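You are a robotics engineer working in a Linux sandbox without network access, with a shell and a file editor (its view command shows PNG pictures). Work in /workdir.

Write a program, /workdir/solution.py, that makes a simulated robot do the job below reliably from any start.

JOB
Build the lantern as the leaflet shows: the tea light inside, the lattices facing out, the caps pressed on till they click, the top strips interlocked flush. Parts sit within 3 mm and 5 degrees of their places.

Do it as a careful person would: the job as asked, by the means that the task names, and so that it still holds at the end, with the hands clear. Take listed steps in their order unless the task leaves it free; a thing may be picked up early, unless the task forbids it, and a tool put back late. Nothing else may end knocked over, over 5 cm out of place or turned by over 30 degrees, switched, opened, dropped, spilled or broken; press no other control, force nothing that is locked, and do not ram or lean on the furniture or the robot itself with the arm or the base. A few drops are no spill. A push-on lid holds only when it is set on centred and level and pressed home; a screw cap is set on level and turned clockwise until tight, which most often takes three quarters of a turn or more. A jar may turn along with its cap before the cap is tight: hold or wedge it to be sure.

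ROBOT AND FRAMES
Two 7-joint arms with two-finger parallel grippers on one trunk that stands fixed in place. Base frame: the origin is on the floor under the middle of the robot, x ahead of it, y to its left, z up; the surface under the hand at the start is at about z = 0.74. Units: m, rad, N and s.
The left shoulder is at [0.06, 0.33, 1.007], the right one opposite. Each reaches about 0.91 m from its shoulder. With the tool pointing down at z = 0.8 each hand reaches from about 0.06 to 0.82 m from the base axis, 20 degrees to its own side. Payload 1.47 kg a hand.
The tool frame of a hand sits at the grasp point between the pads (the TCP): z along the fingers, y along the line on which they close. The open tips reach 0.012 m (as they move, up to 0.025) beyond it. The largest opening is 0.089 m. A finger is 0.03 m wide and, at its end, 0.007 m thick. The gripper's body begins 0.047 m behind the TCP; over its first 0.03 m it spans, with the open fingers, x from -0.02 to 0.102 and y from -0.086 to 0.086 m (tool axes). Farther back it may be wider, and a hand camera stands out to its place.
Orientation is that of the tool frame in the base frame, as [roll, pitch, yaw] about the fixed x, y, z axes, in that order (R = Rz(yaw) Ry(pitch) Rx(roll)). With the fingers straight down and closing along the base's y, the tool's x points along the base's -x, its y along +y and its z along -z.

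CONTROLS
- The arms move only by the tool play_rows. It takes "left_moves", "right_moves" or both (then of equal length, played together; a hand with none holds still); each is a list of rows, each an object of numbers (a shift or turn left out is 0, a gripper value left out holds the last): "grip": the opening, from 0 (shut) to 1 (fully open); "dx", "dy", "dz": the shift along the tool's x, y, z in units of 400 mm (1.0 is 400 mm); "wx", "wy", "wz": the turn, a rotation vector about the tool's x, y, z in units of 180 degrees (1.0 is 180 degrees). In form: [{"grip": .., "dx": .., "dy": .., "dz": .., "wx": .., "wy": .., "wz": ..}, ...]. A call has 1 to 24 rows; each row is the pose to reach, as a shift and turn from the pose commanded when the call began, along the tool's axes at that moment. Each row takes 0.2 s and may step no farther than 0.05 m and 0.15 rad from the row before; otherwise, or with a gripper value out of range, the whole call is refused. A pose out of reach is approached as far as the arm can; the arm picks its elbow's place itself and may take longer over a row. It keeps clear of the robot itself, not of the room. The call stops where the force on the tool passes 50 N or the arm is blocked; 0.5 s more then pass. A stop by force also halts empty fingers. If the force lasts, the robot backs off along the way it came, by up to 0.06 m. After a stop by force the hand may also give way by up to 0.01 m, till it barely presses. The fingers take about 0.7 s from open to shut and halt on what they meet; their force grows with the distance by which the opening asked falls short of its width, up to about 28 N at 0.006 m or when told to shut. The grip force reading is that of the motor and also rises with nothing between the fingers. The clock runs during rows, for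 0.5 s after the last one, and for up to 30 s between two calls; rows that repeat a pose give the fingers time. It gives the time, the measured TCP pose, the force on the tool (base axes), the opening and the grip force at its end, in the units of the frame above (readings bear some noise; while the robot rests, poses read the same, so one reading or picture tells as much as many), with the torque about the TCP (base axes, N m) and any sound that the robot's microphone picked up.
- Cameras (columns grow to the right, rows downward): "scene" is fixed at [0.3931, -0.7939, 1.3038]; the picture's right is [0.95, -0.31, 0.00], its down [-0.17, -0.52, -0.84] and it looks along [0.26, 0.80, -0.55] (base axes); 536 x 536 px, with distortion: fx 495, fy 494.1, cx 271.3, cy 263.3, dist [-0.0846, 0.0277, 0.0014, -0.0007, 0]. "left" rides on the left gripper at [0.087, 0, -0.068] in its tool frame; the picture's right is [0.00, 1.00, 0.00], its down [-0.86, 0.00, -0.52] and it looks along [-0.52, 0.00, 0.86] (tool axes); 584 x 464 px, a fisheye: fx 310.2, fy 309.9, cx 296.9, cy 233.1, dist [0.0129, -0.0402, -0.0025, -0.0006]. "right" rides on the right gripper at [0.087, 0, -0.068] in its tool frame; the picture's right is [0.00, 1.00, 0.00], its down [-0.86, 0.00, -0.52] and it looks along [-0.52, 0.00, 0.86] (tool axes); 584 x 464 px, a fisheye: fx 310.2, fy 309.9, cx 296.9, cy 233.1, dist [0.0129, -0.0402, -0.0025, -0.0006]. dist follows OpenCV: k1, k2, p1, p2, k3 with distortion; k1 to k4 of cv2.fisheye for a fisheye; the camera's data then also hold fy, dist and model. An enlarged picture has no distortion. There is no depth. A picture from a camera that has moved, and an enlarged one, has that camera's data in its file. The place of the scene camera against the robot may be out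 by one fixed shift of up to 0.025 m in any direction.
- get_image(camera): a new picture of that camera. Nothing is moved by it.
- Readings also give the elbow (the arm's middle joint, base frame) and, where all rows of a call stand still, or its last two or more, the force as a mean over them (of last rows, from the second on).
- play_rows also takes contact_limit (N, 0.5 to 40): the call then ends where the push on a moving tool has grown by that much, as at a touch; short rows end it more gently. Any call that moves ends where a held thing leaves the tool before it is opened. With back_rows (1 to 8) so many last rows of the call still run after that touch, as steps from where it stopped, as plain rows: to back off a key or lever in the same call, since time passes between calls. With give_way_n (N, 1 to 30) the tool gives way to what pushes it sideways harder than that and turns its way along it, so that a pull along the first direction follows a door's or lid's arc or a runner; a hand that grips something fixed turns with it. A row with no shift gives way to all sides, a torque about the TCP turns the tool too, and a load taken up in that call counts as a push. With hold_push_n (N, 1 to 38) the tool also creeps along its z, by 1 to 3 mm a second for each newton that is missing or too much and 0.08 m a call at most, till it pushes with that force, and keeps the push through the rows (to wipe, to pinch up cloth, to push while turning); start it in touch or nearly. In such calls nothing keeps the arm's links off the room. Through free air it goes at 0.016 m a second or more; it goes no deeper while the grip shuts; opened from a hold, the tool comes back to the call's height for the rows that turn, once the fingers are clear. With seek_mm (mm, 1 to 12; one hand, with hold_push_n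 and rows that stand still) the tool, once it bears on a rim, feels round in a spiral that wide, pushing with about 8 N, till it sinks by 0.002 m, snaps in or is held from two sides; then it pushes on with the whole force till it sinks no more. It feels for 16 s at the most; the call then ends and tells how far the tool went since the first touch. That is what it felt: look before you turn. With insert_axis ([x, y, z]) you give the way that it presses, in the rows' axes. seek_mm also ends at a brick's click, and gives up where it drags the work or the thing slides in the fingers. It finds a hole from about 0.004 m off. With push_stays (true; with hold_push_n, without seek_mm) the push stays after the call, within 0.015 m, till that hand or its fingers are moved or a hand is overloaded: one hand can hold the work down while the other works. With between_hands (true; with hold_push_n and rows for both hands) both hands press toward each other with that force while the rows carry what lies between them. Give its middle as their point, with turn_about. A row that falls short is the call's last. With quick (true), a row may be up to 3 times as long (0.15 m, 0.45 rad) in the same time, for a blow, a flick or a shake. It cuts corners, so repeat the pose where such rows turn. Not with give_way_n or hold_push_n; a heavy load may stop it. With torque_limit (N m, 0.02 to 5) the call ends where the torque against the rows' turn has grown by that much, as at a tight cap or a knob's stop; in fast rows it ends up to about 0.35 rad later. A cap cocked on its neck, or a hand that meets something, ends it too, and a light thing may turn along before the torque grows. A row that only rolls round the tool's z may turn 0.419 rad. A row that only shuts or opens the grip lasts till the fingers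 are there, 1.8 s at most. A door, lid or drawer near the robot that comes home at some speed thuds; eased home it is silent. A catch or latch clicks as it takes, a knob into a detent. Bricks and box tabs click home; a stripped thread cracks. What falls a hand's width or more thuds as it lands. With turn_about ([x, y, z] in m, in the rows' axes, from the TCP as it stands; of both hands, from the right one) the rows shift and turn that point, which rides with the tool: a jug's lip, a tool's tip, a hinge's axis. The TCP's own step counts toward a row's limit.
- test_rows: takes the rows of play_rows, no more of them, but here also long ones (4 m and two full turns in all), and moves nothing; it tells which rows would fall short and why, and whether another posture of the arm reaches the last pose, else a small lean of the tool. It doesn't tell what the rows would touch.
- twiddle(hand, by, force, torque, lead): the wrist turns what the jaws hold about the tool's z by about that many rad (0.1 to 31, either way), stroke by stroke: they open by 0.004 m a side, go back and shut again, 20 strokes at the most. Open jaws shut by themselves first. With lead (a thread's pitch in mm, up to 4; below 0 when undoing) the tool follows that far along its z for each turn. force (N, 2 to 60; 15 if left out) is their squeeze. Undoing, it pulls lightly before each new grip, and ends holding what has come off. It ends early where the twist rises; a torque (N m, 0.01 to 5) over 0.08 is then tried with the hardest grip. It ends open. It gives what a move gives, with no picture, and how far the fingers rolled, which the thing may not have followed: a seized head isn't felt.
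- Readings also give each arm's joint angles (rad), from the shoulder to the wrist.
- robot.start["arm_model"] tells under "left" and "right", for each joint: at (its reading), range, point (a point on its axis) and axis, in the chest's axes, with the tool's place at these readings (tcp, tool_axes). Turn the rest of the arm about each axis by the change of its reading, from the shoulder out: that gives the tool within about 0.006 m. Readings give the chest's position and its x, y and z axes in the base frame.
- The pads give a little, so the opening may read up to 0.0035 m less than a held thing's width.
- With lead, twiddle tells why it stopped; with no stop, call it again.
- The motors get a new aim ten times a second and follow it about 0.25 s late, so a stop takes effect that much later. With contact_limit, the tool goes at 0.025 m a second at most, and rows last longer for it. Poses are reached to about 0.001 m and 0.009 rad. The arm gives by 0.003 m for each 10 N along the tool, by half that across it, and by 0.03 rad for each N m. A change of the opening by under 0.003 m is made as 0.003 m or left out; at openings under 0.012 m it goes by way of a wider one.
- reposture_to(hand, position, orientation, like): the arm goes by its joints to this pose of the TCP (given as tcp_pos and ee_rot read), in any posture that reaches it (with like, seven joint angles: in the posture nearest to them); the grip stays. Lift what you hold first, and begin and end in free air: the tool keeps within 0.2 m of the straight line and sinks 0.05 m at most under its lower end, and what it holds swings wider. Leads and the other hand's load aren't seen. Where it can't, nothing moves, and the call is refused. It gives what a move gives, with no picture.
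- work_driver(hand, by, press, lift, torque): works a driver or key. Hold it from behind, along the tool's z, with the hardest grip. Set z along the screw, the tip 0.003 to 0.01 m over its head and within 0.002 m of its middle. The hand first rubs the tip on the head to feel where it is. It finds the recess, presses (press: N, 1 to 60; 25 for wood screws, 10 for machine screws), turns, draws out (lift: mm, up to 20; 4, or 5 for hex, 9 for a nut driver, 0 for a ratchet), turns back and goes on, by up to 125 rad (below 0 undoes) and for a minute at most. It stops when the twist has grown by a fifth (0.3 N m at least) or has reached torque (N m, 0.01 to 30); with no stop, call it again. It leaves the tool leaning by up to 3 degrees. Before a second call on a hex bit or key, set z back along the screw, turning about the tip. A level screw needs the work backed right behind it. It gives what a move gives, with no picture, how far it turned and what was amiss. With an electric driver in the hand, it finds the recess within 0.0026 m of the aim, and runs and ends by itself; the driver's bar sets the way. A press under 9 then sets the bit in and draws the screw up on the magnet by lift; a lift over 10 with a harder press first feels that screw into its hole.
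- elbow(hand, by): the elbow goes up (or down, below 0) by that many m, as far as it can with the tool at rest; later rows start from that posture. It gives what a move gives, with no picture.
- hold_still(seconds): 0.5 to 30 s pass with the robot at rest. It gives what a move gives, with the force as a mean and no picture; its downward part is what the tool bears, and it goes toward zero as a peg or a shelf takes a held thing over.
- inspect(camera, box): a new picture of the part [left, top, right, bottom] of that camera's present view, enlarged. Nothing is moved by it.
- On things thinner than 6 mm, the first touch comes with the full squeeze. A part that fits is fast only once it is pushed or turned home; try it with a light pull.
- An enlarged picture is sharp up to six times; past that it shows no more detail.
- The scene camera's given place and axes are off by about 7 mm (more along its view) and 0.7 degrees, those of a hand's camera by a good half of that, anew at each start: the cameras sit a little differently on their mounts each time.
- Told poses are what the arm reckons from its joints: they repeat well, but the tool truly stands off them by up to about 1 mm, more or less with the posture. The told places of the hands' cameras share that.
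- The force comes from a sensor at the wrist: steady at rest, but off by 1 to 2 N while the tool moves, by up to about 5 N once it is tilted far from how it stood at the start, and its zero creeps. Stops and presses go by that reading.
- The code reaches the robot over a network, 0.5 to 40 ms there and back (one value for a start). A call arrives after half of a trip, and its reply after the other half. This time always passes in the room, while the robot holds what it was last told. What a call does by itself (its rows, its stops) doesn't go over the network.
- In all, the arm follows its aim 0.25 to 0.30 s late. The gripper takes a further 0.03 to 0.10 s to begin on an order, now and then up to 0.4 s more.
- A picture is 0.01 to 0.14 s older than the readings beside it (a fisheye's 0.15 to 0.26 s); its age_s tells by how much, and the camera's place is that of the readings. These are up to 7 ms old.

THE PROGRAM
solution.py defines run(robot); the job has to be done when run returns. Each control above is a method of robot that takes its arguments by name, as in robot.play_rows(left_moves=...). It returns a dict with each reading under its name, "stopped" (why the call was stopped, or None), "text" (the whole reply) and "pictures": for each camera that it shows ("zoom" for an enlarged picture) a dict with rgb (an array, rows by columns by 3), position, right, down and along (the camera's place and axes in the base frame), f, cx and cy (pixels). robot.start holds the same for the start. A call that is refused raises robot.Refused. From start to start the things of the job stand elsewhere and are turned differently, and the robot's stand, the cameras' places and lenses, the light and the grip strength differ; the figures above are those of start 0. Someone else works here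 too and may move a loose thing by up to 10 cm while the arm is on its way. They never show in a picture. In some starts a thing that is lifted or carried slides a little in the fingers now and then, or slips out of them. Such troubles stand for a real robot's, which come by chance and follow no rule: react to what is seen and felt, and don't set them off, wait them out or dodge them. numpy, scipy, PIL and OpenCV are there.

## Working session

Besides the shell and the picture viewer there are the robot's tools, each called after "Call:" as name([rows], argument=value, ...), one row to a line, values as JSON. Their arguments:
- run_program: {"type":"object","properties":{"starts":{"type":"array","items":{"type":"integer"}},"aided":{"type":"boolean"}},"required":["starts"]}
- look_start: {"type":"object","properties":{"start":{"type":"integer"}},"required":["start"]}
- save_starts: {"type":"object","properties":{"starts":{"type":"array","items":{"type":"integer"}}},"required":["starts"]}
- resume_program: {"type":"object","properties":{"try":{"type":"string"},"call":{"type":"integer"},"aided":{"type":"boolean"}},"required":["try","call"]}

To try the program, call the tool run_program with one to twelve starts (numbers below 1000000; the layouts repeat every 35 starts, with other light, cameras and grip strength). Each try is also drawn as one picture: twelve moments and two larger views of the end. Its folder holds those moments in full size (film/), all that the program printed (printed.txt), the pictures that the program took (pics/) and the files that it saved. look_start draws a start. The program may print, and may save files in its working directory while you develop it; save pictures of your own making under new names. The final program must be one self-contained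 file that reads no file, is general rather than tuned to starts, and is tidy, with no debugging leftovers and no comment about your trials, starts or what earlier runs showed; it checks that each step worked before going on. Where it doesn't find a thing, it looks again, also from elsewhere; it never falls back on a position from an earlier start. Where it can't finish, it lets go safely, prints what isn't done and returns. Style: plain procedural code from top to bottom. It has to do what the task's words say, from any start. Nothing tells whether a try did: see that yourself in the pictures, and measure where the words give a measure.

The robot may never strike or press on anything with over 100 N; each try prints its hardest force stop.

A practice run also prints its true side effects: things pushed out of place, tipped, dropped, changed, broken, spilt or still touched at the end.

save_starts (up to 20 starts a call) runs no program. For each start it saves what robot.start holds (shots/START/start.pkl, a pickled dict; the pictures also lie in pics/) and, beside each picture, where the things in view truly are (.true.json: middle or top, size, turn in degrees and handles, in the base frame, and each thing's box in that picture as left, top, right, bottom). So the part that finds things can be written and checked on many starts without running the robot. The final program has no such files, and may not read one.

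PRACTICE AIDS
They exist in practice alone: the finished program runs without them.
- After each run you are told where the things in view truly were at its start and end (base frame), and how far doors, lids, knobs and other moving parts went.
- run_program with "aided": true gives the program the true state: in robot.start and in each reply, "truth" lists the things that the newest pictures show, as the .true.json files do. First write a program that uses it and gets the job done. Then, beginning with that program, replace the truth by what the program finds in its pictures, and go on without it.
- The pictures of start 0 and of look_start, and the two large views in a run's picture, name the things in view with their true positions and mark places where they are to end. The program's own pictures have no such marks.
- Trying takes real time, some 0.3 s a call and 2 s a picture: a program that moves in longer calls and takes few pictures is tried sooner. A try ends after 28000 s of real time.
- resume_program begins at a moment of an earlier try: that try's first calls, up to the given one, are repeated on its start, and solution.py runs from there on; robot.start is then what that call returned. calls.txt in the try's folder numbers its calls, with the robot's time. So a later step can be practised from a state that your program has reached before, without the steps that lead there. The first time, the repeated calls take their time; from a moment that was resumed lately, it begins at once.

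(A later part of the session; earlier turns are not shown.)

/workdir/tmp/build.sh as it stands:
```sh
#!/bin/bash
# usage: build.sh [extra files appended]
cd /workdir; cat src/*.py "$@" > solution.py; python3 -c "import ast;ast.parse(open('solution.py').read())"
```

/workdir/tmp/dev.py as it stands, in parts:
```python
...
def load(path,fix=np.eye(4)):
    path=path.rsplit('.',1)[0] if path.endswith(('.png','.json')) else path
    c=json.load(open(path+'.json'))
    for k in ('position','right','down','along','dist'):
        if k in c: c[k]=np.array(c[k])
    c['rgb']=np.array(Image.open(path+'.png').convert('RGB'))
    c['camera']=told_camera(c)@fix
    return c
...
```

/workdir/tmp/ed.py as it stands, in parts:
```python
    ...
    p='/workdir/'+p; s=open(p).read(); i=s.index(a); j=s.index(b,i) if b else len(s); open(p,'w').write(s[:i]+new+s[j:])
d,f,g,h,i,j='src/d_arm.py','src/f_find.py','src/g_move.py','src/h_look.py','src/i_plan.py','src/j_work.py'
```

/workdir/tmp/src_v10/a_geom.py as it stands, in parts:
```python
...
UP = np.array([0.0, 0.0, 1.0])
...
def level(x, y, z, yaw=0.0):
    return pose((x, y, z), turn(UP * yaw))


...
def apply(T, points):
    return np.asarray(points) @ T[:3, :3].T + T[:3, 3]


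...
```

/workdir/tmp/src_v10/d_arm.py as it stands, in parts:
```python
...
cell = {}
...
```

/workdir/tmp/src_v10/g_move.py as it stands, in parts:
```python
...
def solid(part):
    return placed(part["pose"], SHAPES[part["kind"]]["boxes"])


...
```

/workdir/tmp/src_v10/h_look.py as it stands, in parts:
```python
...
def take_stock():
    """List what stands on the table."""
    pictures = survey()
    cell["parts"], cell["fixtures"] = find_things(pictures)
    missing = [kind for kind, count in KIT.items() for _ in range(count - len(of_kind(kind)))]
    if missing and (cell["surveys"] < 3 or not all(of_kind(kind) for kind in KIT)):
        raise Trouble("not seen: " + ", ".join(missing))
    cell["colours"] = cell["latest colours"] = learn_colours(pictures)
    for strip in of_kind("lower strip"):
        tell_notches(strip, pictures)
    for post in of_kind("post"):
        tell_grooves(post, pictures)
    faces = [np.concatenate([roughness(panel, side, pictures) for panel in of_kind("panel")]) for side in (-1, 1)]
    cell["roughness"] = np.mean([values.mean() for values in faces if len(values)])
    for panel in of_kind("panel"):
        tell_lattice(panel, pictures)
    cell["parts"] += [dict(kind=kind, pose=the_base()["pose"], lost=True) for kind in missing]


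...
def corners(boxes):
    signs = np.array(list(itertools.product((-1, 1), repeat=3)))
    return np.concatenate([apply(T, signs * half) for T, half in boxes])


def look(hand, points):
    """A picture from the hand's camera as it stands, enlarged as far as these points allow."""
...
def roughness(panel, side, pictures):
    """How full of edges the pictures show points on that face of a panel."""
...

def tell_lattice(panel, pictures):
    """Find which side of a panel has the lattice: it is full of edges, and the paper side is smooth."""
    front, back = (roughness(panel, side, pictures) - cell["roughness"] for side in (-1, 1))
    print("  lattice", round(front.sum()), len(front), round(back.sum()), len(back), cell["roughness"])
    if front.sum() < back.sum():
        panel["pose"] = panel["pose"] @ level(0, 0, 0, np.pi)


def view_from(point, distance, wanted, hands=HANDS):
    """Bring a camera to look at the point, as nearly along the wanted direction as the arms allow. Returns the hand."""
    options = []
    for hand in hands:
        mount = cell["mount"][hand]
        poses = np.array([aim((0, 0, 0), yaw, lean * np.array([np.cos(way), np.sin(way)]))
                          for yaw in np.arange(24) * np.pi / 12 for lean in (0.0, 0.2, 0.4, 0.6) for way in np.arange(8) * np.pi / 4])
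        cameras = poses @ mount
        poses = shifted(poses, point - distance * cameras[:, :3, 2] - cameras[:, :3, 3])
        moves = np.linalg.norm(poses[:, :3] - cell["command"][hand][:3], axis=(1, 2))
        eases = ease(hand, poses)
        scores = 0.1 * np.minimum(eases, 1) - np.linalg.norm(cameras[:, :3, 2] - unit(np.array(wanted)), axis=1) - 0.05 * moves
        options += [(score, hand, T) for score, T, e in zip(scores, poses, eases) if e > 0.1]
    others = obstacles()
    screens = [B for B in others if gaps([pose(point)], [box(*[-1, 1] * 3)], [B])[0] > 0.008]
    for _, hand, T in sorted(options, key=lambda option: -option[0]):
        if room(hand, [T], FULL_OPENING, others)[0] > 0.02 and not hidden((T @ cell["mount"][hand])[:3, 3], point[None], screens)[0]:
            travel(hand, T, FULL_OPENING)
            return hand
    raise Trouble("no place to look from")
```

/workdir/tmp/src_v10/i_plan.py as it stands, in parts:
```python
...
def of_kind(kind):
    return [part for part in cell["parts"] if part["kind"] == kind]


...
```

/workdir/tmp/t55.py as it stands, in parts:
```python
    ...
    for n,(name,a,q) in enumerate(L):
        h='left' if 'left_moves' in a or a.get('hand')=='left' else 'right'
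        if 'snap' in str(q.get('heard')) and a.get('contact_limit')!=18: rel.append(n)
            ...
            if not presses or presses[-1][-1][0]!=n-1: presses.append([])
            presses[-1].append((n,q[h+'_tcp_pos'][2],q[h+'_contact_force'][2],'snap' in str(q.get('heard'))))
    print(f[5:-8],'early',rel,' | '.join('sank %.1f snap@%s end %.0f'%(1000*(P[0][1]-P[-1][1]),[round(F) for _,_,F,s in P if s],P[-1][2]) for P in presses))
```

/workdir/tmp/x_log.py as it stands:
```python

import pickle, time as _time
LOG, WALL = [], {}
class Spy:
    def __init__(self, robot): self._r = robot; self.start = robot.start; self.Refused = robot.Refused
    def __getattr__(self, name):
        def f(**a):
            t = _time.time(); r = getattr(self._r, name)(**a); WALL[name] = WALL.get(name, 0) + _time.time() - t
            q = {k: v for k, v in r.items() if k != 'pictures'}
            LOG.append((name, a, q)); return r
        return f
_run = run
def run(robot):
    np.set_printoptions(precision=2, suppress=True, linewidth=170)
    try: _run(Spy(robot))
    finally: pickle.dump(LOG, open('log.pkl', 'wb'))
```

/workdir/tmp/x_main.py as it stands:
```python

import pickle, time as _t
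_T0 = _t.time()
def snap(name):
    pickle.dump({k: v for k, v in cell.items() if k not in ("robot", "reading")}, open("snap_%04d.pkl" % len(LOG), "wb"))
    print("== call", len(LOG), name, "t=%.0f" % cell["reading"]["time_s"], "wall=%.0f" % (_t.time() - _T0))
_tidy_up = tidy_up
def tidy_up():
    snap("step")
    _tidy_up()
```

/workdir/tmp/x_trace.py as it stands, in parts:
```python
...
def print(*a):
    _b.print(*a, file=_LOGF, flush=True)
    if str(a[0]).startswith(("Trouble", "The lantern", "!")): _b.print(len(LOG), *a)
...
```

```bash
cd /workdir && python - <<'EOF'
p='src/h_look.py'; s=open(p).read()
a='''    faces = [np.concatenate([roughness(panel, side, pictures) for panel in of_kind("panel")]) for side in (-1, 1)]
    cell["roughness"] = np.mean([values.mean() for values in faces if len(values)])
'''
assert s.count(a)==1; s=s.replace(a,'')
i=s.index('def tell_lattice'); j=s.index('def view_from')
s=s[:i]+'''def lattice_vote(panel, pictures):
    """Above 0 if the lattice, which is full of edges, is on the panel's front and the smooth paper on its back; else below 0."""
    front, back = (roughness(panel, side, pictures) - 0.57 for side in (-1, 1))
    print("  lattice", round(front.sum()), len(front), round(back.sum()), len(back), 0.57)
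    return (front.sum() - back.sum()) / (len(front) + len(back) + 100)


def tell_lattice(panel, pictures):
    """Find which side of a panel has the lattice; where the pictures leave a doubt, look at its faces."""
    vote = lattice_vote(panel, pictures)
    for outward in (-panel["pose"][:3, 1], panel["pose"][:3, 1]):
        if abs(vote) < 0.13 and outward[2] > -0.3:
            hand = view_from(apply(panel["pose"], UP * 0.09), 0.24, -outward - UP * 0.9)
            vote += lattice_vote(panel, [look(hand, corners(solid(panel)))])
    if vote < 0:
        panel["pose"] = panel["pose"] @ level(0, 0, 0, np.pi)


'''+s[j:]
open(p,'w').write(s)
import pickle,numpy as np
L=pickle.load(open('runs/052_start347/log.pkl','rb'))
for n,(name,a,q) in enumerate(L):
    if q.get('stopped') and 'grown' not in q['stopped'] and ('50' in q['stopped'] or 'passed' in q['stopped']):
        for m in range(n-2,n+2):
            name,a,q=L[m]; h='left' if 'left_moves' in a else 'right'
            mv=a.get(h+'_moves',[{}])
            print(m,name,h,{k:v for k,v in a.items() if 'moves' not in k},len(mv),[round(400*mv[-1].get(k,0),1) for k in ('dx','dy','dz')],q.get(h+'_tcp_pos'),q.get(h+'_contact_force'),(q.get('stopped') or '')[:150])
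        print()
EOF
grep -E "^(==|drag|found|aside|regrip|Trouble|!)" runs/052_start347/trace.txt | cut -c1-130 | awk '/Trouble: the panel/{p=1} p' | head -24
```

```text
339 play_rows left {} 9 [-152.7, 34.3, 41.5] [0.5383, 0.3771, 0.8138] [0.3, 0.0, 0.3] 
340 play_rows left {'contact_limit': 3} 14 [-0.1, -0.1, 40.0] [0.5387, 0.3775, 0.7827] [0.3, 0.0, 0.4] stopped in row 13 (left hand): the force on the tool changed by as much as was asked; the commanded pose now lies on the row's line, as far along as t
341 play_rows left {'hold_push_n': 8, 'contact_limit': 15} 6 [5.9, 36.3, 0.1] [0.5399, 0.3812, 0.779] [0.3, 0.1, 0.0] stopped in row 3 (left hand): the force on the tool passed its limit at 50 N (the readings are from after the stop); the commanded pose is now the mea
342 play_rows left {'hold_push_n': 8, 'contact_limit': 15} 6 [2.9, 41.8, -0.0] [0.544, 0.3891, 0.7768] [0.1, -0.6, 4.3] stopped in row 3 (left hand): the force on the tool passed its limit at 50 N (the readings are from after the stop); the commanded pose is now the mea

340 play_rows left {'contact_limit': 3} 14 [-0.1, -0.1, 40.0] [0.5387, 0.3775, 0.7827] [0.3, 0.0, 0.4] stopped in row 13 (left hand): the force on the tool changed by as much as was asked; the commanded pose now lies on the row's line, as far along as t
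341 play_rows left {'hold_push_n': 8, 'contact_limit': 15} 6 [5.9, 36.3, 0.1] [0.5399, 0.3812, 0.779] [0.3, 0.1, 0.0] stopped in row 3 (left hand): the force on the tool passed its limit at 50 N (the readings are from after the stop); the commanded pose is now the mea
342 play_rows left {'hold_push_n': 8, 'contact_limit': 15} 6 [2.9, 41.8, -0.0] [0.544, 0.3891, 0.7768] [0.1, -0.6, 4.3] stopped in row 3 (left hand): the force on the tool passed its limit at 50 N (the readings are from after the stop); the commanded pose is now the mea
343 play_rows left {'hold_push_n': 8, 'contact_limit': 15} 6 [1.6, 54.7, 0.0] [0.5906, 0.4177, 0.7728] [0.4, -0.1, 0.2] 

343 play_rows left {'hold_push_n': 8, 'contact_limit': 15} 6 [1.6, 54.7, 0.0] [0.5906, 0.4177, 0.7728] [0.4, -0.1, 0.2] 
344 play_rows left {'hold_push_n': 8, 'contact_limit': 15} 6 [31.5, 41.2, 0.0] [0.6004, 0.4271, 0.7707] [0.7, 0.2, 0.1] stopped in row 2 (left hand): the force on the tool changed by as much as was asked; the commanded pose now lies on the row's line, as far along as th
345 play_rows left {'hold_push_n': 8, 'contact_limit': 15} 6 [30.9, 35.3, 0.0] [0.6106, 0.4321, 0.771] [0.6, 0.1, 0.1] stopped in row 2 (left hand): the force on the tool passed its limit at 50 N (the readings are from after the stop); the commanded pose is now the mea
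346 play_rows left {} 5 [-0.1, 0.1, -40.0] [0.611, 0.4318, 0.8113] [0.5, 0.1, -0.1] 

369 play_rows left {'hold_push_n': 8, 'contact_limit': 15} 6 [22.7, 40.2, -0.1] [0.5849, 0.4042, 0.7707] [0.5, -0.1, 0.1] stopped in row 2 (left hand): the force on the tool changed by as much as was asked; the commanded pose now lies on the row's line, as far along as th
370 play_rows left {'hold_push_n': 8, 'contact_limit': 15} 6 [29.1, 44.3, -0.1] [0.61, 0.4508, 0.7708] [-1.3, -2.2, 8.9] 
371 play_rows left {'hold_push_n': 8, 'contact_limit': 15} 6 [41.6, 24.0, -0.1] [0.6095, 0.4873, 0.7707] [0.5, -0.5, 2.8] stopped in row 6 (left hand): the force on the tool passed its limit at 50 N (the readings are from after the stop); the commanded pose is now the mea
372 play_rows left {'hold_push_n': 8, 'contact_limit': 15} 6 [38.9, 21.4, -0.1] [0.61, 0.5116, 0.771] [-0.2, -0.8, 2.4] stopped in row 5 (left hand): the force on the tool changed by as much as was asked; the commanded pose now lies on the row's line, as far along as th

Trouble: the panel is not in the fingers
== call 228 step t=428 wall=543
found panel 0.82 [0.5152, 0.2833, 0.7588] [-0.08 -1.    0.01] True
drag panel left 36 [0.515, 0.283] [0.092, 0.28, 0.0] -1.0
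found panel 0.96 [0.5381, 0.3768, 0.7547] [-0.19 -0.98  0.01] True
found frame 1.04 [0.4403, 0.4828, 0.7486] [ 0. -0.  1.] False
== call 339 step t=782 wall=1123
drag panel left 30 [0.538, 0.377] [0.07, 0.205, 0.0] -1.0
found panel 0.91 [0.5846, 0.4039, 0.7446] [ 0. -1.  0.] False
found frame 1.04 [0.4395, 0.4843, 0.7486] [-0.  0.  1.] False
== call 367 step t=870 wall=1308
drag panel left 23 [0.585, 0.404] [0.023, 0.178, 0.0] -1.0
found panel 1.05 [0.6314, 0.573, 0.7446] [-0. -1.  0.] False
found frame 1.04 [0.439, 0.4843, 0.7486] [-0. -0.  1.] False
== call 396 step t=962 wall=1485
aside panel left 1.2 [0.68 0.61] [0.68 0.05] [1. 0. 0.]
found panel 0.98 [0.6537, -0.0049, 0.7567] [ 0.26 -0.96  0.04] True
== call 422 step t=1063 wall=1619
drag panel left 60 [0.654, -0.005] [0.044, 0.468, 0.0] -0.9999999999999999
found panel 1.05 [0.6974, 0.4402, 0.7446] [-0. -1.  0.] False
== call 449 step t=1152 wall=1733
drag panel left 19 [0.697, 0.44] [-0.009, 0.142, 0.0] -1.0
found panel 1.05 [0.6916, 0.5698, 0.7446] [ 0. -1.  0.] False
== call 464 step t=1193 wall=1803
```

```bash
cd /workdir && ls && diff -r tmp/src_v10 src; wc -l src/*.py; cat tmp/final.py
```

```text
pics
runs
shots
solution.py
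src
start0
tmp
diff -r tmp/src_v10/h_look.py src/h_look.py
67,68d66
<     faces = [np.concatenate([roughness(panel, side, pictures) for panel in of_kind("panel")]) for side in (-1, 1)]
<     cell["roughness"] = np.mean([values.mean() for values in faces if len(values)])
212a211,217
> def lattice_vote(panel, pictures):
>     """Above 0 if the lattice, which is full of edges, is on the panel's front and the smooth paper on its back; else below 0."""
>     front, back = (roughness(panel, side, pictures) - 0.57 for side in (-1, 1))
>     print("  lattice", round(front.sum()), len(front), round(back.sum()), len(back), 0.57)
>     return (front.sum() - back.sum()) / (len(front) + len(back) + 100)
> 
> 
214,217c219,225
<     """Find which side of a panel has the lattice: it is full of edges, and the paper side is smooth."""
<     front, back = (roughness(panel, side, pictures) - cell["roughness"] for side in (-1, 1))
<     print("  lattice", round(front.sum()), len(front), round(back.sum()), len(back), cell["roughness"])
<     if front.sum() < back.sum():
---
>     """Find which side of a panel has the lattice; where the pictures leave a doubt, look at its faces."""
>     vote = lattice_vote(panel, pictures)
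>     for outward in (-panel["pose"][:3, 1], panel["pose"][:3, 1]):
>         if abs(vote) < 0.13 and outward[2] > -0.3:
>             hand = view_from(apply(panel["pose"], UP * 0.09), 0.24, -outward - UP * 0.9)
>             vote += lattice_vote(panel, [look(hand, corners(solid(panel)))])
>     if vote < 0:
    74 src/a_geom.py
   140 src/b_shapes.py
   176 src/c_fit.py
   103 src/d_arm.py
    72 src/e_map.py
   121 src/f_find.py
   182 src/g_move.py
   248 src/h_look.py
   188 src/i_plan.py
   492 src/j_work.py
   365 src/k_lost.py
   270 src/l_right.py
   105 src/z_run.py
  2536 total
"""Build solution.py from src/ without the development hooks."""
import re, glob, ast
text = "".join(open(p).read() for p in sorted(glob.glob("/workdir/src/*.py")))
text = text.replace('def trace(*a):\n    pass\n\n\n', '')
text = text.replace('    for picture in close:\n        trace(', '        trace(')
keep = ('print("Trouble:', 'print("The lantern', 'print("Not fitted', 'print("Caps not')
lines = [l for l in text.split("\n") if not (l.strip().startswith("trace(") or l.strip().startswith("print(") and not l.strip().startswith(keep))]
text = "\n".join(lines)
ast.parse(text)
open("/workdir/solution.py", "w").write(text)
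print(len(lines), "lines; longest", max(map(len, lines)))
```

```bash
cd /workdir && cat src/h_look.py
```

```text
# ---------------------------------------------------------------- looking

# Where the left hand surveys the table from: x, y, z, yaw in degrees, lean along x and y. The right hand mirrors them.
SURVEY = [(0.38, 0.54, 1.10, 0, 0.55, 0), (0.58, 0.56, 1.06, 100, 0.1, 0), (0.68, 0.46, 1.10, 0, 0.55, 0),
          (0.60, 0.30, 1.08, 80, 0.3, 0.35), (0.66, 0.18, 1.10, 0, 0.55, 0), (0.52, 0.14, 1.06, -100, 0, 0),
          (0.42, 0.16, 1.10, -100, 0, -0.5), (0.45, 0.33, 1.06, 0, -0.1, 0)]
KIT = {"base": 1, "light": 1, "post": 4, "panel": 4, "frame": 1, "cap": 4, "lower strip": 4}


def begin(robot):
    start = robot.start
    cell.update(robot=robot, reading=start, table=0.74, parts=[], fixtures=[], held={}, snaps=0, surveys=0, green=(-0.2, -0.1, 4.8),
                missed={hand: [] for hand in HANDS}, shoulder={}, mount={}, camera_fix={}, command={}, lens=start["pictures"], top=box(250, 1350, -1500, 1500, 640, 740))
    for hand in HANDS:
        cell["shoulder"][hand] = np.array(start["chest position"]) + start["arm_model"][hand]["point"][0]
        cell["command"][hand] = tool(hand)
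    for hand in HANDS:
        centre_wrist(hand)
        play(hand, between(hand, cell["command"][hand], PARKED[hand]), FULL_OPENING)


def centre_wrist(hand):
    """Rise clear of the table and roll the tool to the middle of the last joint's range."""
    model = cell["robot"].start["arm_model"][hand]
    roll = -cell["reading"][hand + "_joint angles"][6] * np.sign(np.dot(model["axis"][6], model["tool_axes"][2]))
    start = cell["command"][hand]
    rise = max(0.0, 1.09 - start[2, 3])
    play(hand, [shifted(start, UP * rise * f) for f in np.linspace(0.2, 1, 5)]
         + [shifted(start, UP * rise) @ level(0, 0, 0, roll * f) for f in np.linspace(0, 1, 16)[1:]])


def survey():
    """Picture the whole table with both hands, each time from other places, and set their cameras right by these pictures."""
    pictures, tables = [], []
    wander = np.random.default_rng(cell["surveys"]).uniform(-1, 1, 3) * (0.02, 0.03, 15) * (cell["surveys"] > 0)
    cell["surveys"] += 1
    for hand, side in (("right", -1), ("left", 1)):
        own, mounts = [], []
        for x, y, z, yaw, lean_x, lean_y in np.array(SURVEY) + (wander[0], wander[1], 0, wander[2], 0, 0):
            travel(hand, aim((x, 0.065 + side * (y - 0.065), z), np.pi + side * yaw * DEG, (lean_x, side * lean_y)), FULL_OPENING)
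            own.append(call("get_image", camera=hand)["pictures"][hand])
            own[-1]["screens"] = finger_screens(tool(hand), opening(hand))
            mounts.append(to_vector(inverse(tool(hand)) @ told_camera(own[-1])))
        cell["mount"][hand] = from_vector(np.mean(mounts, axis=0))
        cell["camera_fix"][hand], table = calibrate(own, cell["table"])
        pictures += own
        tables.append(table)
    if not cell["parts"]:
        cell["table"] = np.mean(tables)
    return pictures


def take_stock():
    """List what stands on the table."""
    pictures = survey()
    cell["parts"], cell["fixtures"] = find_things(pictures)
    missing = [kind for kind, count in KIT.items() for _ in range(count - len(of_kind(kind)))]
    if missing and (cell["surveys"] < 3 or not all(of_kind(kind) for kind in KIT)):
        raise Trouble("not seen: " + ", ".join(missing))
    cell["colours"] = cell["latest colours"] = learn_colours(pictures)
    for strip in of_kind("lower strip"):
        tell_notches(strip, pictures)
    for post in of_kind("post"):
        tell_grooves(post, pictures)
    for panel in of_kind("panel"):
        tell_lattice(panel, pictures)
    cell["parts"] += [dict(kind=kind, pose=the_base()["pose"], lost=True) for kind in missing]


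def finger_screens(T, width):
    """The pieces of a hand that stand in its own camera's view."""
    boxes = gripper_boxes(width)
    return placed(T, boxes[:1] + boxes[6:], 0.8 * MM)


def corners(boxes):
    signs = np.array(list(itertools.product((-1, 1), repeat=3)))
    return np.concatenate([apply(T, signs * half) for T, half in boxes])


def look(hand, points):
    """A picture from the hand's camera as it stands, enlarged as far as these points allow."""
    lens = cell["lens"][hand]
    told, fix = tool(hand) @ cell["mount"][hand], cell["camera_fix"][hand]
    local = apply(inverse(told @ fix), points)
    uv, size = pixels(lens, local), np.array(lens["rgb"].shape[1::-1])
    spare = np.minimum(lens["f"] * 0.01 / np.linalg.norm(local, axis=1)[:, None], 30)
    low, high = np.maximum((uv - spare).min(axis=0), 0), np.minimum((uv + spare).max(axis=0), size)
    half = max((high - low).max() / 2, 70)
    if half > 200:
        picture = call("get_image", camera=hand)["pictures"][hand]
    else:
        middle = np.clip((low + high) / 2, half, size - half)
        picture = call("inspect", camera=hand, box=np.r_[middle - half, middle + half].astype(int).tolist())["pictures"]["zoom"]
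    told[:3, 3] = picture["position"]
    picture["camera"] = told @ fix @ inverse(told) @ told_camera(picture)
    picture["tool"] = told @ inverse(cell["mount"][hand])
    picture["screens"] = finger_screens(picture["tool"], opening(hand))
    return picture


def screens_for(picture, *parts):
    """All that may hide some of these parts."""
    close = [other for other in cell["parts"] if not other.get("lost") and not any(other is part for part in parts)
             and np.linalg.norm(other["pose"][:2, 3] - parts[0]["pose"][:2, 3]) < 0.25]
    return picture.get("screens", []) + [B for other in close for B in solid(other)] + cell["fixtures"]


def best_fit(picture, form, guess, spread, screens, pivot=None):
    """Fit a shape near the guess, and search ever more widely as long as it matches badly. Returns its pose and match."""
    T, match = fit_shape(picture, form, guess, spread, screens, pivot, search=False)
    for scale, good in ((1, 0.97), (2.5, 0.8)):
        if match < good:
            other, other_match = fit_shape(picture, form, guess, scale * np.array(spread), screens, pivot)
            if other_match > match + 0.02 * scale:
                T, match = other, other_match
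    trace(picture, form, screens, guess, T, match, pivot)
    return T, match


def better_fit(picture, form, T, match, guesses, spread, screens, pivot=None):
    """The pose and match given, unless a fit from one of the other guesses is clearly better."""
    for guess in guesses:
        other, other_match = fit_shape(picture, form, guess, spread, screens, pivot)
        if other_match > match + 0.04:
            T, match = other, other_match
    trace(picture, form, screens, guesses[0], T, match, pivot)
    return T, match


def trace(*a):
    pass


def showing(part, pictures):
    """The pictures that have the part in view, the nearest first."""
    middle = corners(solid(part)).mean(0)
    return sorted((picture for picture in pictures if inside(picture, project(picture, middle), 40)),
                  key=lambda picture: np.linalg.norm(picture["camera"][:3, 3] - middle))


def tell_notches(part, pictures):
    """Weigh up whether a strip's notches face up or down. Returns whether that changed the belief."""
    if not part["kind"].endswith("strip"):
        return False
    for picture in showing(part, pictures)[:6]:
        screens = screens_for(picture, part)
        T, _ = fit_shape(picture, SHAPES[part["kind"]], part["pose"], (1.5, 1.5, 0.5, 0.2, 0.2, 1), screens, search=False)
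        for kind, sign in (("lower strip", 1), ("upper strip", -1)):
            tried, _ = fit_shape(picture, SHAPES[kind], T, (0.7, 0.7, 0.3, 0.1, 0.1, 0.3), screens, search=False)
            points, normals, weights = visible_edges(picture, SHAPES[kind], tried, screens)
            if len(points):
                part["notches"] = part.get("notches", 0) + sign * (edges_found(picture, apply(tried, points), normals) - 0.6) @ weights
    before, part["kind"] = part["kind"], "lower strip" if part.get("notches", 0) >= 0 else "upper strip"
    print("  side", part["kind"], round(part.get("notches", 0)))
    return part["kind"] != before


def groove_votes(post, picture):
    """For each face of the post: above 0 if the picture shows a dark groove along it, below 0 if it shows none."""
    screens, eye, votes = screens_for(picture, post), picture["camera"][:3, 3], np.zeros(4)
    T, _ = fit_shape(picture, SHAPES["post"], post["pose"], (1.5, 1.5, 0.5, 0.2, 0.2, 1), screens, search=False)
    grey = np.log(picture["rgb"].astype(np.float32).mean(2) + 8)
    z, y = np.mgrid[120:18:-2.0, -8:8.1:0.5]
    for k in range(4):
        face = T @ level(0, 0, 0, k * np.pi / 2)
        points = apply(face, np.dstack([np.full_like(y, 11), y, z]) * MM)
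        uv, sight = project(picture, points), unit(eye - points[25, 16]) @ face[:3, :3]
        rows = (inside(picture, uv) & ~hidden(eye, points.reshape(-1, 3), screens).reshape(y.shape)).all(axis=1)
        if sight[0] > max(0.1, 0.58 * abs(sight[1])) and rows.sum() >= 12:
            profile = np.median(from_above(picture, grey, points, 0)[rows], axis=0)
            darker = min(profile[:7].mean(), profile[-7:].mean()) - profile[9:-9].min()
            width = abs(np.linalg.det([uv[25, -1] - uv[25, 0], unit(uv[30, 16] - uv[20, 16])]))
            votes[k] = np.clip((darker - 0.21) / 0.1, -1 if width > 9 else 0, 2)
    return votes


def tell_grooves(post, pictures):
    """Find which way a post's grooves face; where the pictures leave a doubt, look at the faces in question."""
    votes = sum((groove_votes(post, picture) for picture in showing(post, pictures)), np.zeros(4))
    for attempt in range(4):
        margins = votes[:2] - votes[2:]
        print("  grooves", votes)
        if abs(margins).min() >= 1.9:
            break
        face = np.argmin(abs(margins))
        outward = post["pose"][:3, :3] @ turn(UP * (face * np.pi / 2 + 0.5 * (-1) ** attempt))[:, 0]
        outward *= np.sign(3 * outward[2] + (-outward[0] if attempt < 2 else outward[0]))
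        hand = view_from(apply(post["pose"], UP * 0.08), 0.24, -outward - UP * 0.9)
        votes += 2 * groove_votes(post, look(hand, corners(solid(post))))
    post["pose"] = post["pose"] @ level(0, 0, 0, np.argmax(votes + np.roll(votes, -1)) * np.pi / 2)
    print("  post", np.argmax(votes + np.roll(votes, -1)))


def roughness(panel, side, pictures):
    """How full of edges the pictures show points on that face of a panel."""
    points = apply(panel["pose"], np.array([(x, 3.2 * side, z) for x in range(-36, 37, 6) for z in range(24, 112, 6)]) * MM)
    values = []
    for picture in pictures:
        eye, uv = picture["camera"][:3, 3], project(picture, points)
        shown = inside(picture, uv) & (unit(eye - points) @ panel["pose"][:3, 1] * side > 0.3)
        column, row = uv[shown & ~hidden(eye, points, screens_for(picture, panel))].astype(int).T
        if "roughness" not in picture:
            picture["roughness"] = cv2.GaussianBlur(sum(directed_edges(picture)), (0, 0), 1.2)
        values.append(picture["roughness"][row, column])
    return np.concatenate(values)


def lattice_vote(panel, pictures):
    """Above 0 if the lattice, which is full of edges, is on the panel's front and the smooth paper on its back; else below 0."""
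    front, back = (roughness(panel, side, pictures) - 0.57 for side in (-1, 1))
    print("  lattice", round(front.sum()), len(front), round(back.sum()), len(back), 0.57)
    return (front.sum() - back.sum()) / (len(front) + len(back) + 100)


def tell_lattice(panel, pictures):
    """Find which side of a panel has the lattice; where the pictures leave a doubt, look at its faces."""
    vote = lattice_vote(panel, pictures)
    for outward in (-panel["pose"][:3, 1], panel["pose"][:3, 1]):
        if abs(vote) < 0.13 and outward[2] > -0.3:
            hand = view_from(apply(panel["pose"], UP * 0.09), 0.24, -outward - UP * 0.9)
            vote += lattice_vote(panel, [look(hand, corners(solid(panel)))])
    if vote < 0:
        panel["pose"] = panel["pose"] @ level(0, 0, 0, np.pi)


def view_from(point, distance, wanted, hands=HANDS):
    """Bring a camera to look at the point, as nearly along the wanted direction as the arms allow. Returns the hand."""
    options = []
    for hand in hands:
        mount = cell["mount"][hand]
        poses = np.array([aim((0, 0, 0), yaw, lean * np.array([np.cos(way), np.sin(way)]))
                          for yaw in np.arange(24) * np.pi / 12 for lean in (0.0, 0.2, 0.4, 0.6) for way in np.arange(8) * np.pi / 4])
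        cameras = poses @ mount
        poses = shifted(poses, point - distance * cameras[:, :3, 2] - cameras[:, :3, 3])
        moves = np.linalg.norm(poses[:, :3] - cell["command"][hand][:3], axis=(1, 2))
        eases = ease(hand, poses)
        scores = 0.1 * np.minimum(eases, 1) - np.linalg.norm(cameras[:, :3, 2] - unit(np.array(wanted)), axis=1) - 0.05 * moves
        options += [(score, hand, T) for score, T, e in zip(scores, poses, eases) if e > 0.1]
    others = obstacles()
    screens = [B for B in others if gaps([pose(point)], [box(*[-1, 1] * 3)], [B])[0] > 0.008]
    for _, hand, T in sorted(options, key=lambda option: -option[0]):
        if room(hand, [T], FULL_OPENING, others)[0] > 0.02 and not hidden((T @ cell["mount"][hand])[:3, 3], point[None], screens)[0]:
            travel(hand, T, FULL_OPENING)
            return hand
    raise Trouble("no place to look from")
```

```bash
cd /workdir && cat src/z_run.py src/g_move.py
```

```text
# ---------------------------------------------------------------- the job

def advance(part):
    """Take a part to its place, or else put it where it can be taken on from. Returns whether there was a way to."""
    ways = [(plan_fit, fit_part), (plan_righting, set_aside)]
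    if part["kind"] == "panel":
        ways.insert(1, (plan_regrip, fit_by_regrip))
    for make_plan, carry_out in ways:
        chosen = make_plan(part)
        if chosen:
            carry_out(part, chosen)
            return True
    return False


def fit_next(kind):
    """Do one move towards putting a part of this kind into a free place. Fallen ones come first, as they may be in the way,
    then the farthest. One that the fingers can't take is dragged: at once if it is by the lantern, or else last."""
    loose = [part for part in of_kind(kind) if "seat" not in part]
    if not loose:
        loose = [min((part for part in of_kind(OTHER_STRIP[kind]) if "seat" not in part), key=lambda part: part["pose"][0, 3])]
        loose[0].update(kind=kind, pose=loose[0]["pose"] @ STRIP_OVER, notches=0)
    loose.sort(key=lambda part: (upright(part), -part["pose"][0, 3]))
    for part, (name, seat) in itertools.product(loose, free_places(kind)):
        if sits(kind, part["pose"], the_base()["pose"] @ seat):
            part.update(place=name, seat=seat, pose=the_base()["pose"] @ seat, clicked=False)
            return
    shove = drag_to_edge if kind == "panel" else drag_clear
    for part in loose:
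        by_lantern = gaps([np.eye(4)], solid(part), lantern_room(the_base()["pose"]))[0] < 0.025
        if advance(part) or by_lantern and not upright(part) and shove(part):
            return
    if not any(shove(part) for part in loose):
        raise Trouble("the fingers get no hold of the %s" % kind)


def empty_hand(hand):
    """Put the held part back; where there is no way there, lower it onto whatever is below."""
    part = cell["held"][hand]
    try:
        put_back(hand)
    except Trouble:
        if hand in cell["held"]:
            feel(hand, -UP * (tool(hand)[2, 3] - cell["table"]), 4)
            let_go(hand)
        part["lost"] = True


def tidy_up():
    """Empty the hands, and find the parts that have gone astray."""
    for hand in list(cell["held"]):
        empty_hand(hand)
    if any(part.get("lost") for part in cell["parts"]):
        find_again()


def attempt(step, *arguments):
    """Do a step. After a trouble, tidy up and try it anew."""
    for _ in range(5):
        try:
            tidy_up()
            return step(*arguments)
        except Trouble as trouble:
            print("Trouble:", trouble)
    raise Trouble("gave up on %s" % step.__name__.replace("_", " "))


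def build():
    attempt(take_stock)
    attempt(set_base)
    for kind in SINK:
        for _ in range(25):
            if free_places(kind):
                attempt(fit_next, kind)
        if free_places(kind):
            raise Trouble("not every %s got to its place" % kind)
        if kind == "cap":
            for cap in of_kind("cap"):
                attempt(press_cap, cap)


def withdraw(hand):
    """Leave the hand empty and well clear of the table."""
    try:
        if hand in cell["held"]:
            empty_hand(hand)
        park(hand)
    except Trouble as trouble:
        print("Trouble:", trouble)
        nudge(hand, pose(UP * max(0.0, 1.05 - tool(hand)[2, 3])))


def run(robot):
    begin(robot)
    try:
        build()
        print("The lantern is built.")
    except Exception as trouble:
        print("The lantern is not finished:", trouble)
        print("Not fitted:", ", ".join(kind for kind in SINK if free_places(kind)) or "nothing")
        print("Caps not pressed home:", 4 - sum(cap.get("clicked", False) for cap in of_kind("cap")))
    for hand in HANDS:
        withdraw(hand)


# ---------------------------------------------------------------- moving without touching

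def tip_reach(width):
    """How far the finger tips stand beyond the TCP at this opening."""
    return 0.0253 - 0.055 + np.sqrt(0.055 ** 2 - (width / 2 - 0.0095) ** 2)


def gripper_boxes(width):
    w, tip = width / 2 / MM, tip_reach(width) / MM
    boxes = [box(-22, 22, -52, 52, -80, -47), box(-38, 38, -52, 52, -150, -80), box(-58, -35, -20, 20, -120, -80),
             box(76, 106, -16, 16, -95, -58), box(35, 100, -15, 15, -125, -80), box(-50, 50, -50, 50, -300, -150)]
    for s in (1, -1):
        boxes += [box(-15, 15, s * w, s * (w + 7), tip - 38, tip), box(-11, 11, s * w, s * (w + 15), tip - 50, tip - 8),
                  box(-11, 11, s * w, s * (w + 30), tip - 60, tip - 33), box(-11, 11, s * w, s * (w + 48), -85, tip - 48)]
    return boxes


def solid(part):
    return placed(part["pose"], SHAPES[part["kind"]]["boxes"])


def obstacles(*spared):
    """The boxes of all that stands on the table, and of the table itself."""
    boxes = [cell["top"]] + cell["fixtures"]
    for part in cell["parts"]:
        if not part.get("lost") and not any(part is other for other in spared):
            boxes += solid(part)
    return boxes


def gaps(poses, boxes, others):
    """For each pose, how far the boxes that ride with it stay from the other boxes (0.03 m at most)."""
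    if len(poses) > 400:
        return np.concatenate([gaps(poses[k:k + 400], boxes, others) for k in range(0, len(poses), 400)])
    A, a = np.asarray(poses)[:, None] @ np.array([T for T, _ in boxes]), np.array([half for _, half in boxes])
    B, b = np.array([T for T, _ in others]), np.array([half for _, half in others])
    middles = np.einsum("mji,nkmj->nkmi", B[:, :3, :3], A[:, :, None, :3, 3] - B[:, :3, 3])
    rough = np.linalg.norm(np.maximum(abs(middles) - b, 0), axis=-1) - np.linalg.norm(a, axis=1)[:, None]
    n, k, m = np.nonzero(rough < 0.03)
    own = A[n, k, :3, :3].transpose(0, 2, 1) @ B[m, :3, :3]
    crossed = unit(np.cross(np.eye(3)[:, None], own[:, None])).reshape(-1, 9, 3)
    axes = np.concatenate([np.broadcast_to(np.eye(3), own.shape), own, crossed], axis=1)
    apart = abs(dot(axes, middles[n, k, m, None])) - dot(abs(axes), b[m, None]) - dot(abs(axes @ own.transpose(0, 2, 1)), a[k, None])
    result = np.full(len(A), 0.03)
    np.minimum.at(result, n, np.where(dot(axes, axes) > 0.5, apart, -1).max(axis=1, initial=-1))
    return result


def room(hand, poses, width, others, load=()):
    """The clearance at each pose of the hand, its load, the wrist and the forearm, which bows out to the arm's own side."""
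    poses, forearms = np.array(poses), np.array(poses)
    wrist, across, slope = arm_posture(hand, poses)
    along = np.cos(slope)[:, None] * poses[:, :3, 2] + np.sin(slope)[:, None] * across
    hinge = np.cross(across, poses[:, :3, 2])
    forearms[:, :3] = np.stack([along, hinge, np.cross(along, hinge), wrist], axis=-1)
    arm = [box(*[-50, 50] * 3), box(-200, 40, 0, 95 if hand == "left" else -95, -40, 40)]
    return np.minimum(gaps(poses, gripper_boxes(width) + list(load), others), gaps(forearms, arm, others))


def find_way(hand, start, goal, width, others, load):
    """Poses to pass on the way to the goal (the last of them), or None."""
    ends = np.array([start, goal])
    end_room, end_ease = room(hand, ends, width, others, load), ease(hand, ends)

    def free(stops, slack):
        poses = np.array([T for a, b in zip([start] + stops, stops) for T in between(hand, a, b, 0.012, 0.07)])
        if ease(hand, poses).min() < min(0.05, end_ease.min() - 0.02):
            return False
        from_ends = np.linalg.norm((poses[:, None] - ends) * (0.07, 0.07, 0.07, 1), axis=(-2, -1))
        least = np.maximum(end_room - slack, np.minimum(end_room - 0.001, 0.0015))
        needed = np.minimum(0.018, (least + 0.2 * np.maximum(from_ends - 0.03 - 5 * slack, 0)).min(axis=1))
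        return all((room(hand, poses[k::4], width, others, load) > needed[k::4]).all() for k in range(min(4, len(poses))))

    def raised(T, height, spread):
        yaw, lean = yaw_and_lean(hand, T)
        inward = unit((cell["shoulder"][hand] - T[:3, 3]) * (1, 1, 0))
        place = np.r_[T[:2, 3], max(height, T[2, 3])] + spread * (0.1 * random.random() * inward + random.normal(0, 0.03, 3))
        return aim(place, yaw, lean * (1 - spread * random.random()) - spread * 0.4 * random.random() * inward[:2])

    random = np.random.default_rng(0)
    lowest = min(start[2, 3], goal[2, 3])
    ways = [[goal]]
    if hand in cell["held"] and start[2, 3] < cell["table"] + 0.1 < goal[2, 3]:  # A part is carried no higher than it has to be.
        for share, rise in itertools.product((0.75, 0.6, 0.45, 0.3), (0.01, 0.04)):
            over = between(hand, raised(start, goal[2, 3] + rise, 0), raised(goal, goal[2, 3] + rise, 0), 0.01)
            ways.append([shifted(start, UP * (0.01 + rise)), over[int(share * len(over))], over[-1], goal])
    ways += [[raised(start, z, 0), raised(goal, z, 0), goal] for z in np.arange(lowest + 0.03, 1.15, 0.03)]
    ways += [[raised(start, z, spread), raised(goal, z, spread), goal]
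             for spread in np.linspace(0.1, 1.5, 150) for z in [random.uniform(lowest, 1.17)]]
    return next((stops for slack in (0.001, 0.004, 0.012) for stops in ways if free(stops, slack)), None)


def load_of(hand):
    held = cell["held"].get(hand)
    return placed(held["grip"], SHAPES[held["kind"]]["boxes"]) if held else []


def go(hand, goal, width=None):
    """Take the hand to the goal through free air. Returns whether it got there."""
    start, held = cell["command"][hand], cell["held"].get(hand)
    closing = [] if width is None or width > opening(hand) else gripper_boxes(width)[6:]
    stops = find_way(hand, start, goal, max(opening(hand), width or 0), obstacles(held), load_of(hand) + closing)
    if stops is None:
        raise Trouble("no free way for the %s hand" % hand)
    stopped = play(hand, [T for a, b in zip([start] + stops, stops) for T in between(hand, a, b) + [b]], width)
    miss = to_vector(inverse(cell["command"][hand]) @ tool(hand))
    astray = np.linalg.norm(miss[:3]) > 0.008 or np.linalg.norm(miss[3:]) > 0.04
    cell["command"][hand] = cell["command"][hand] @ from_vector(miss * (1 if astray else 0.4))
    check_hold(hand)
    return not stopped and not astray


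def winding(hand):
    """How far the shoulder's first joint is turned from the middle of its range."""
    return abs(cell["reading"][hand + "_joint angles"][0])


def park(hand):
    """Take the hand out to the side, and unwind its shoulder there if need be: at once, or else bit by bit."""
    T, side = PARKED[hand], 1 if hand == "left" else -1
    if np.linalg.norm(tool(hand) - T) > 0.1:
        go(hand, T)
    relaxed, share = np.array([0, -0.4, 0.65 * side, 1.9, 0.25 * side, 1.55, 0]), 1.0
    for _ in range(6):
        if winding(hand) < 1.0 and np.linalg.norm(tool(hand) - T) < 0.1:
            break
        angles = np.array(cell["reading"][hand + "_joint angles"])
        print("  unwind", hand, angles, share)
        try:
            call("reposture_to", hand=hand, position=T[:3, 3].tolist(), orientation=Rotation.from_matrix(T[:3, :3]).as_euler("xyz").tolist(),
                 like=(angles + share * (relaxed - angles)).tolist())
            cell["command"][hand], share = tool(hand), 1.0
        except Trouble:
            share /= 2
        check_hold(hand)


def travel(hand, goal, width=None):
    """Take the hand to the goal, with the other one out of the way. A goal that it misses is shunned from then on."""
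    park(other_hand(hand))
    for again in (False, True):
        if again or winding(hand) > 1.6:
            park(hand)
        if go(hand, goal, width):
            return
    cell["missed"][hand].append(goal)
    raise Trouble("the %s hand does not get there" % hand)


def nudge(hand, change):
    """Move the hand a little, by a shift and turn in the base frame."""
    goal = change @ cell["command"][hand]
    play(hand, between(hand, cell["command"][hand], goal, 0.012, 0.05) + [goal])
    check_hold(hand)


def feel(hand, shift, force, step=0.005):
    """Go straight on by the shift, in steps that long, and stop at a touch of that force. Returns whether there was one."""
    count = int(np.linalg.norm(shift) / step) + 1
    stopped = play(hand, [shifted(cell["command"][hand], shift * (k + 1) / count) for k in range(count)], contact_limit=force)
    check_hold(hand)
    return bool(stopped)


def set_opening(hand, width):
    play(hand, [cell["command"][hand]], width)


def check_hold(hand):
    """Keep track of the held part, and notice if it has left the fingers."""
    part = cell["held"].get(hand)
    if part:
        part["pose"] = tool(hand) @ part["grip"]
        if opening(hand) < part["thickness"] - 4 * MM or "held thing" in (cell["reading"]["stopped"] or ""):
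            del cell["held"][hand]
            part["lost"] = True
            raise Trouble("the %s is not in the fingers" % part["kind"])


PARKED = {"left": aim((0.33, 0.6, 1.12), np.pi + 0.7), "right": aim((0.33, -0.6, 1.12), np.pi - 0.7)}
```

```bash
cd /workdir && bash tmp/build.sh tmp/x_main.py tmp/x_trace.py tmp/x_log.py && wc -l solution.py && python -c "import ast;ast.parse(open('solution.py').read())" && python -c "print([(385+l, (385+l)%35) for l in (25,34,1,6,9,10,12,18,19,22,23,27)])"
```

```text
2596 solution.py
[(410, 25), (419, 34), (386, 1), (391, 6), (394, 9), (395, 10), (397, 12), (403, 18), (404, 19), (407, 22), (408, 23), (412, 27)]
```

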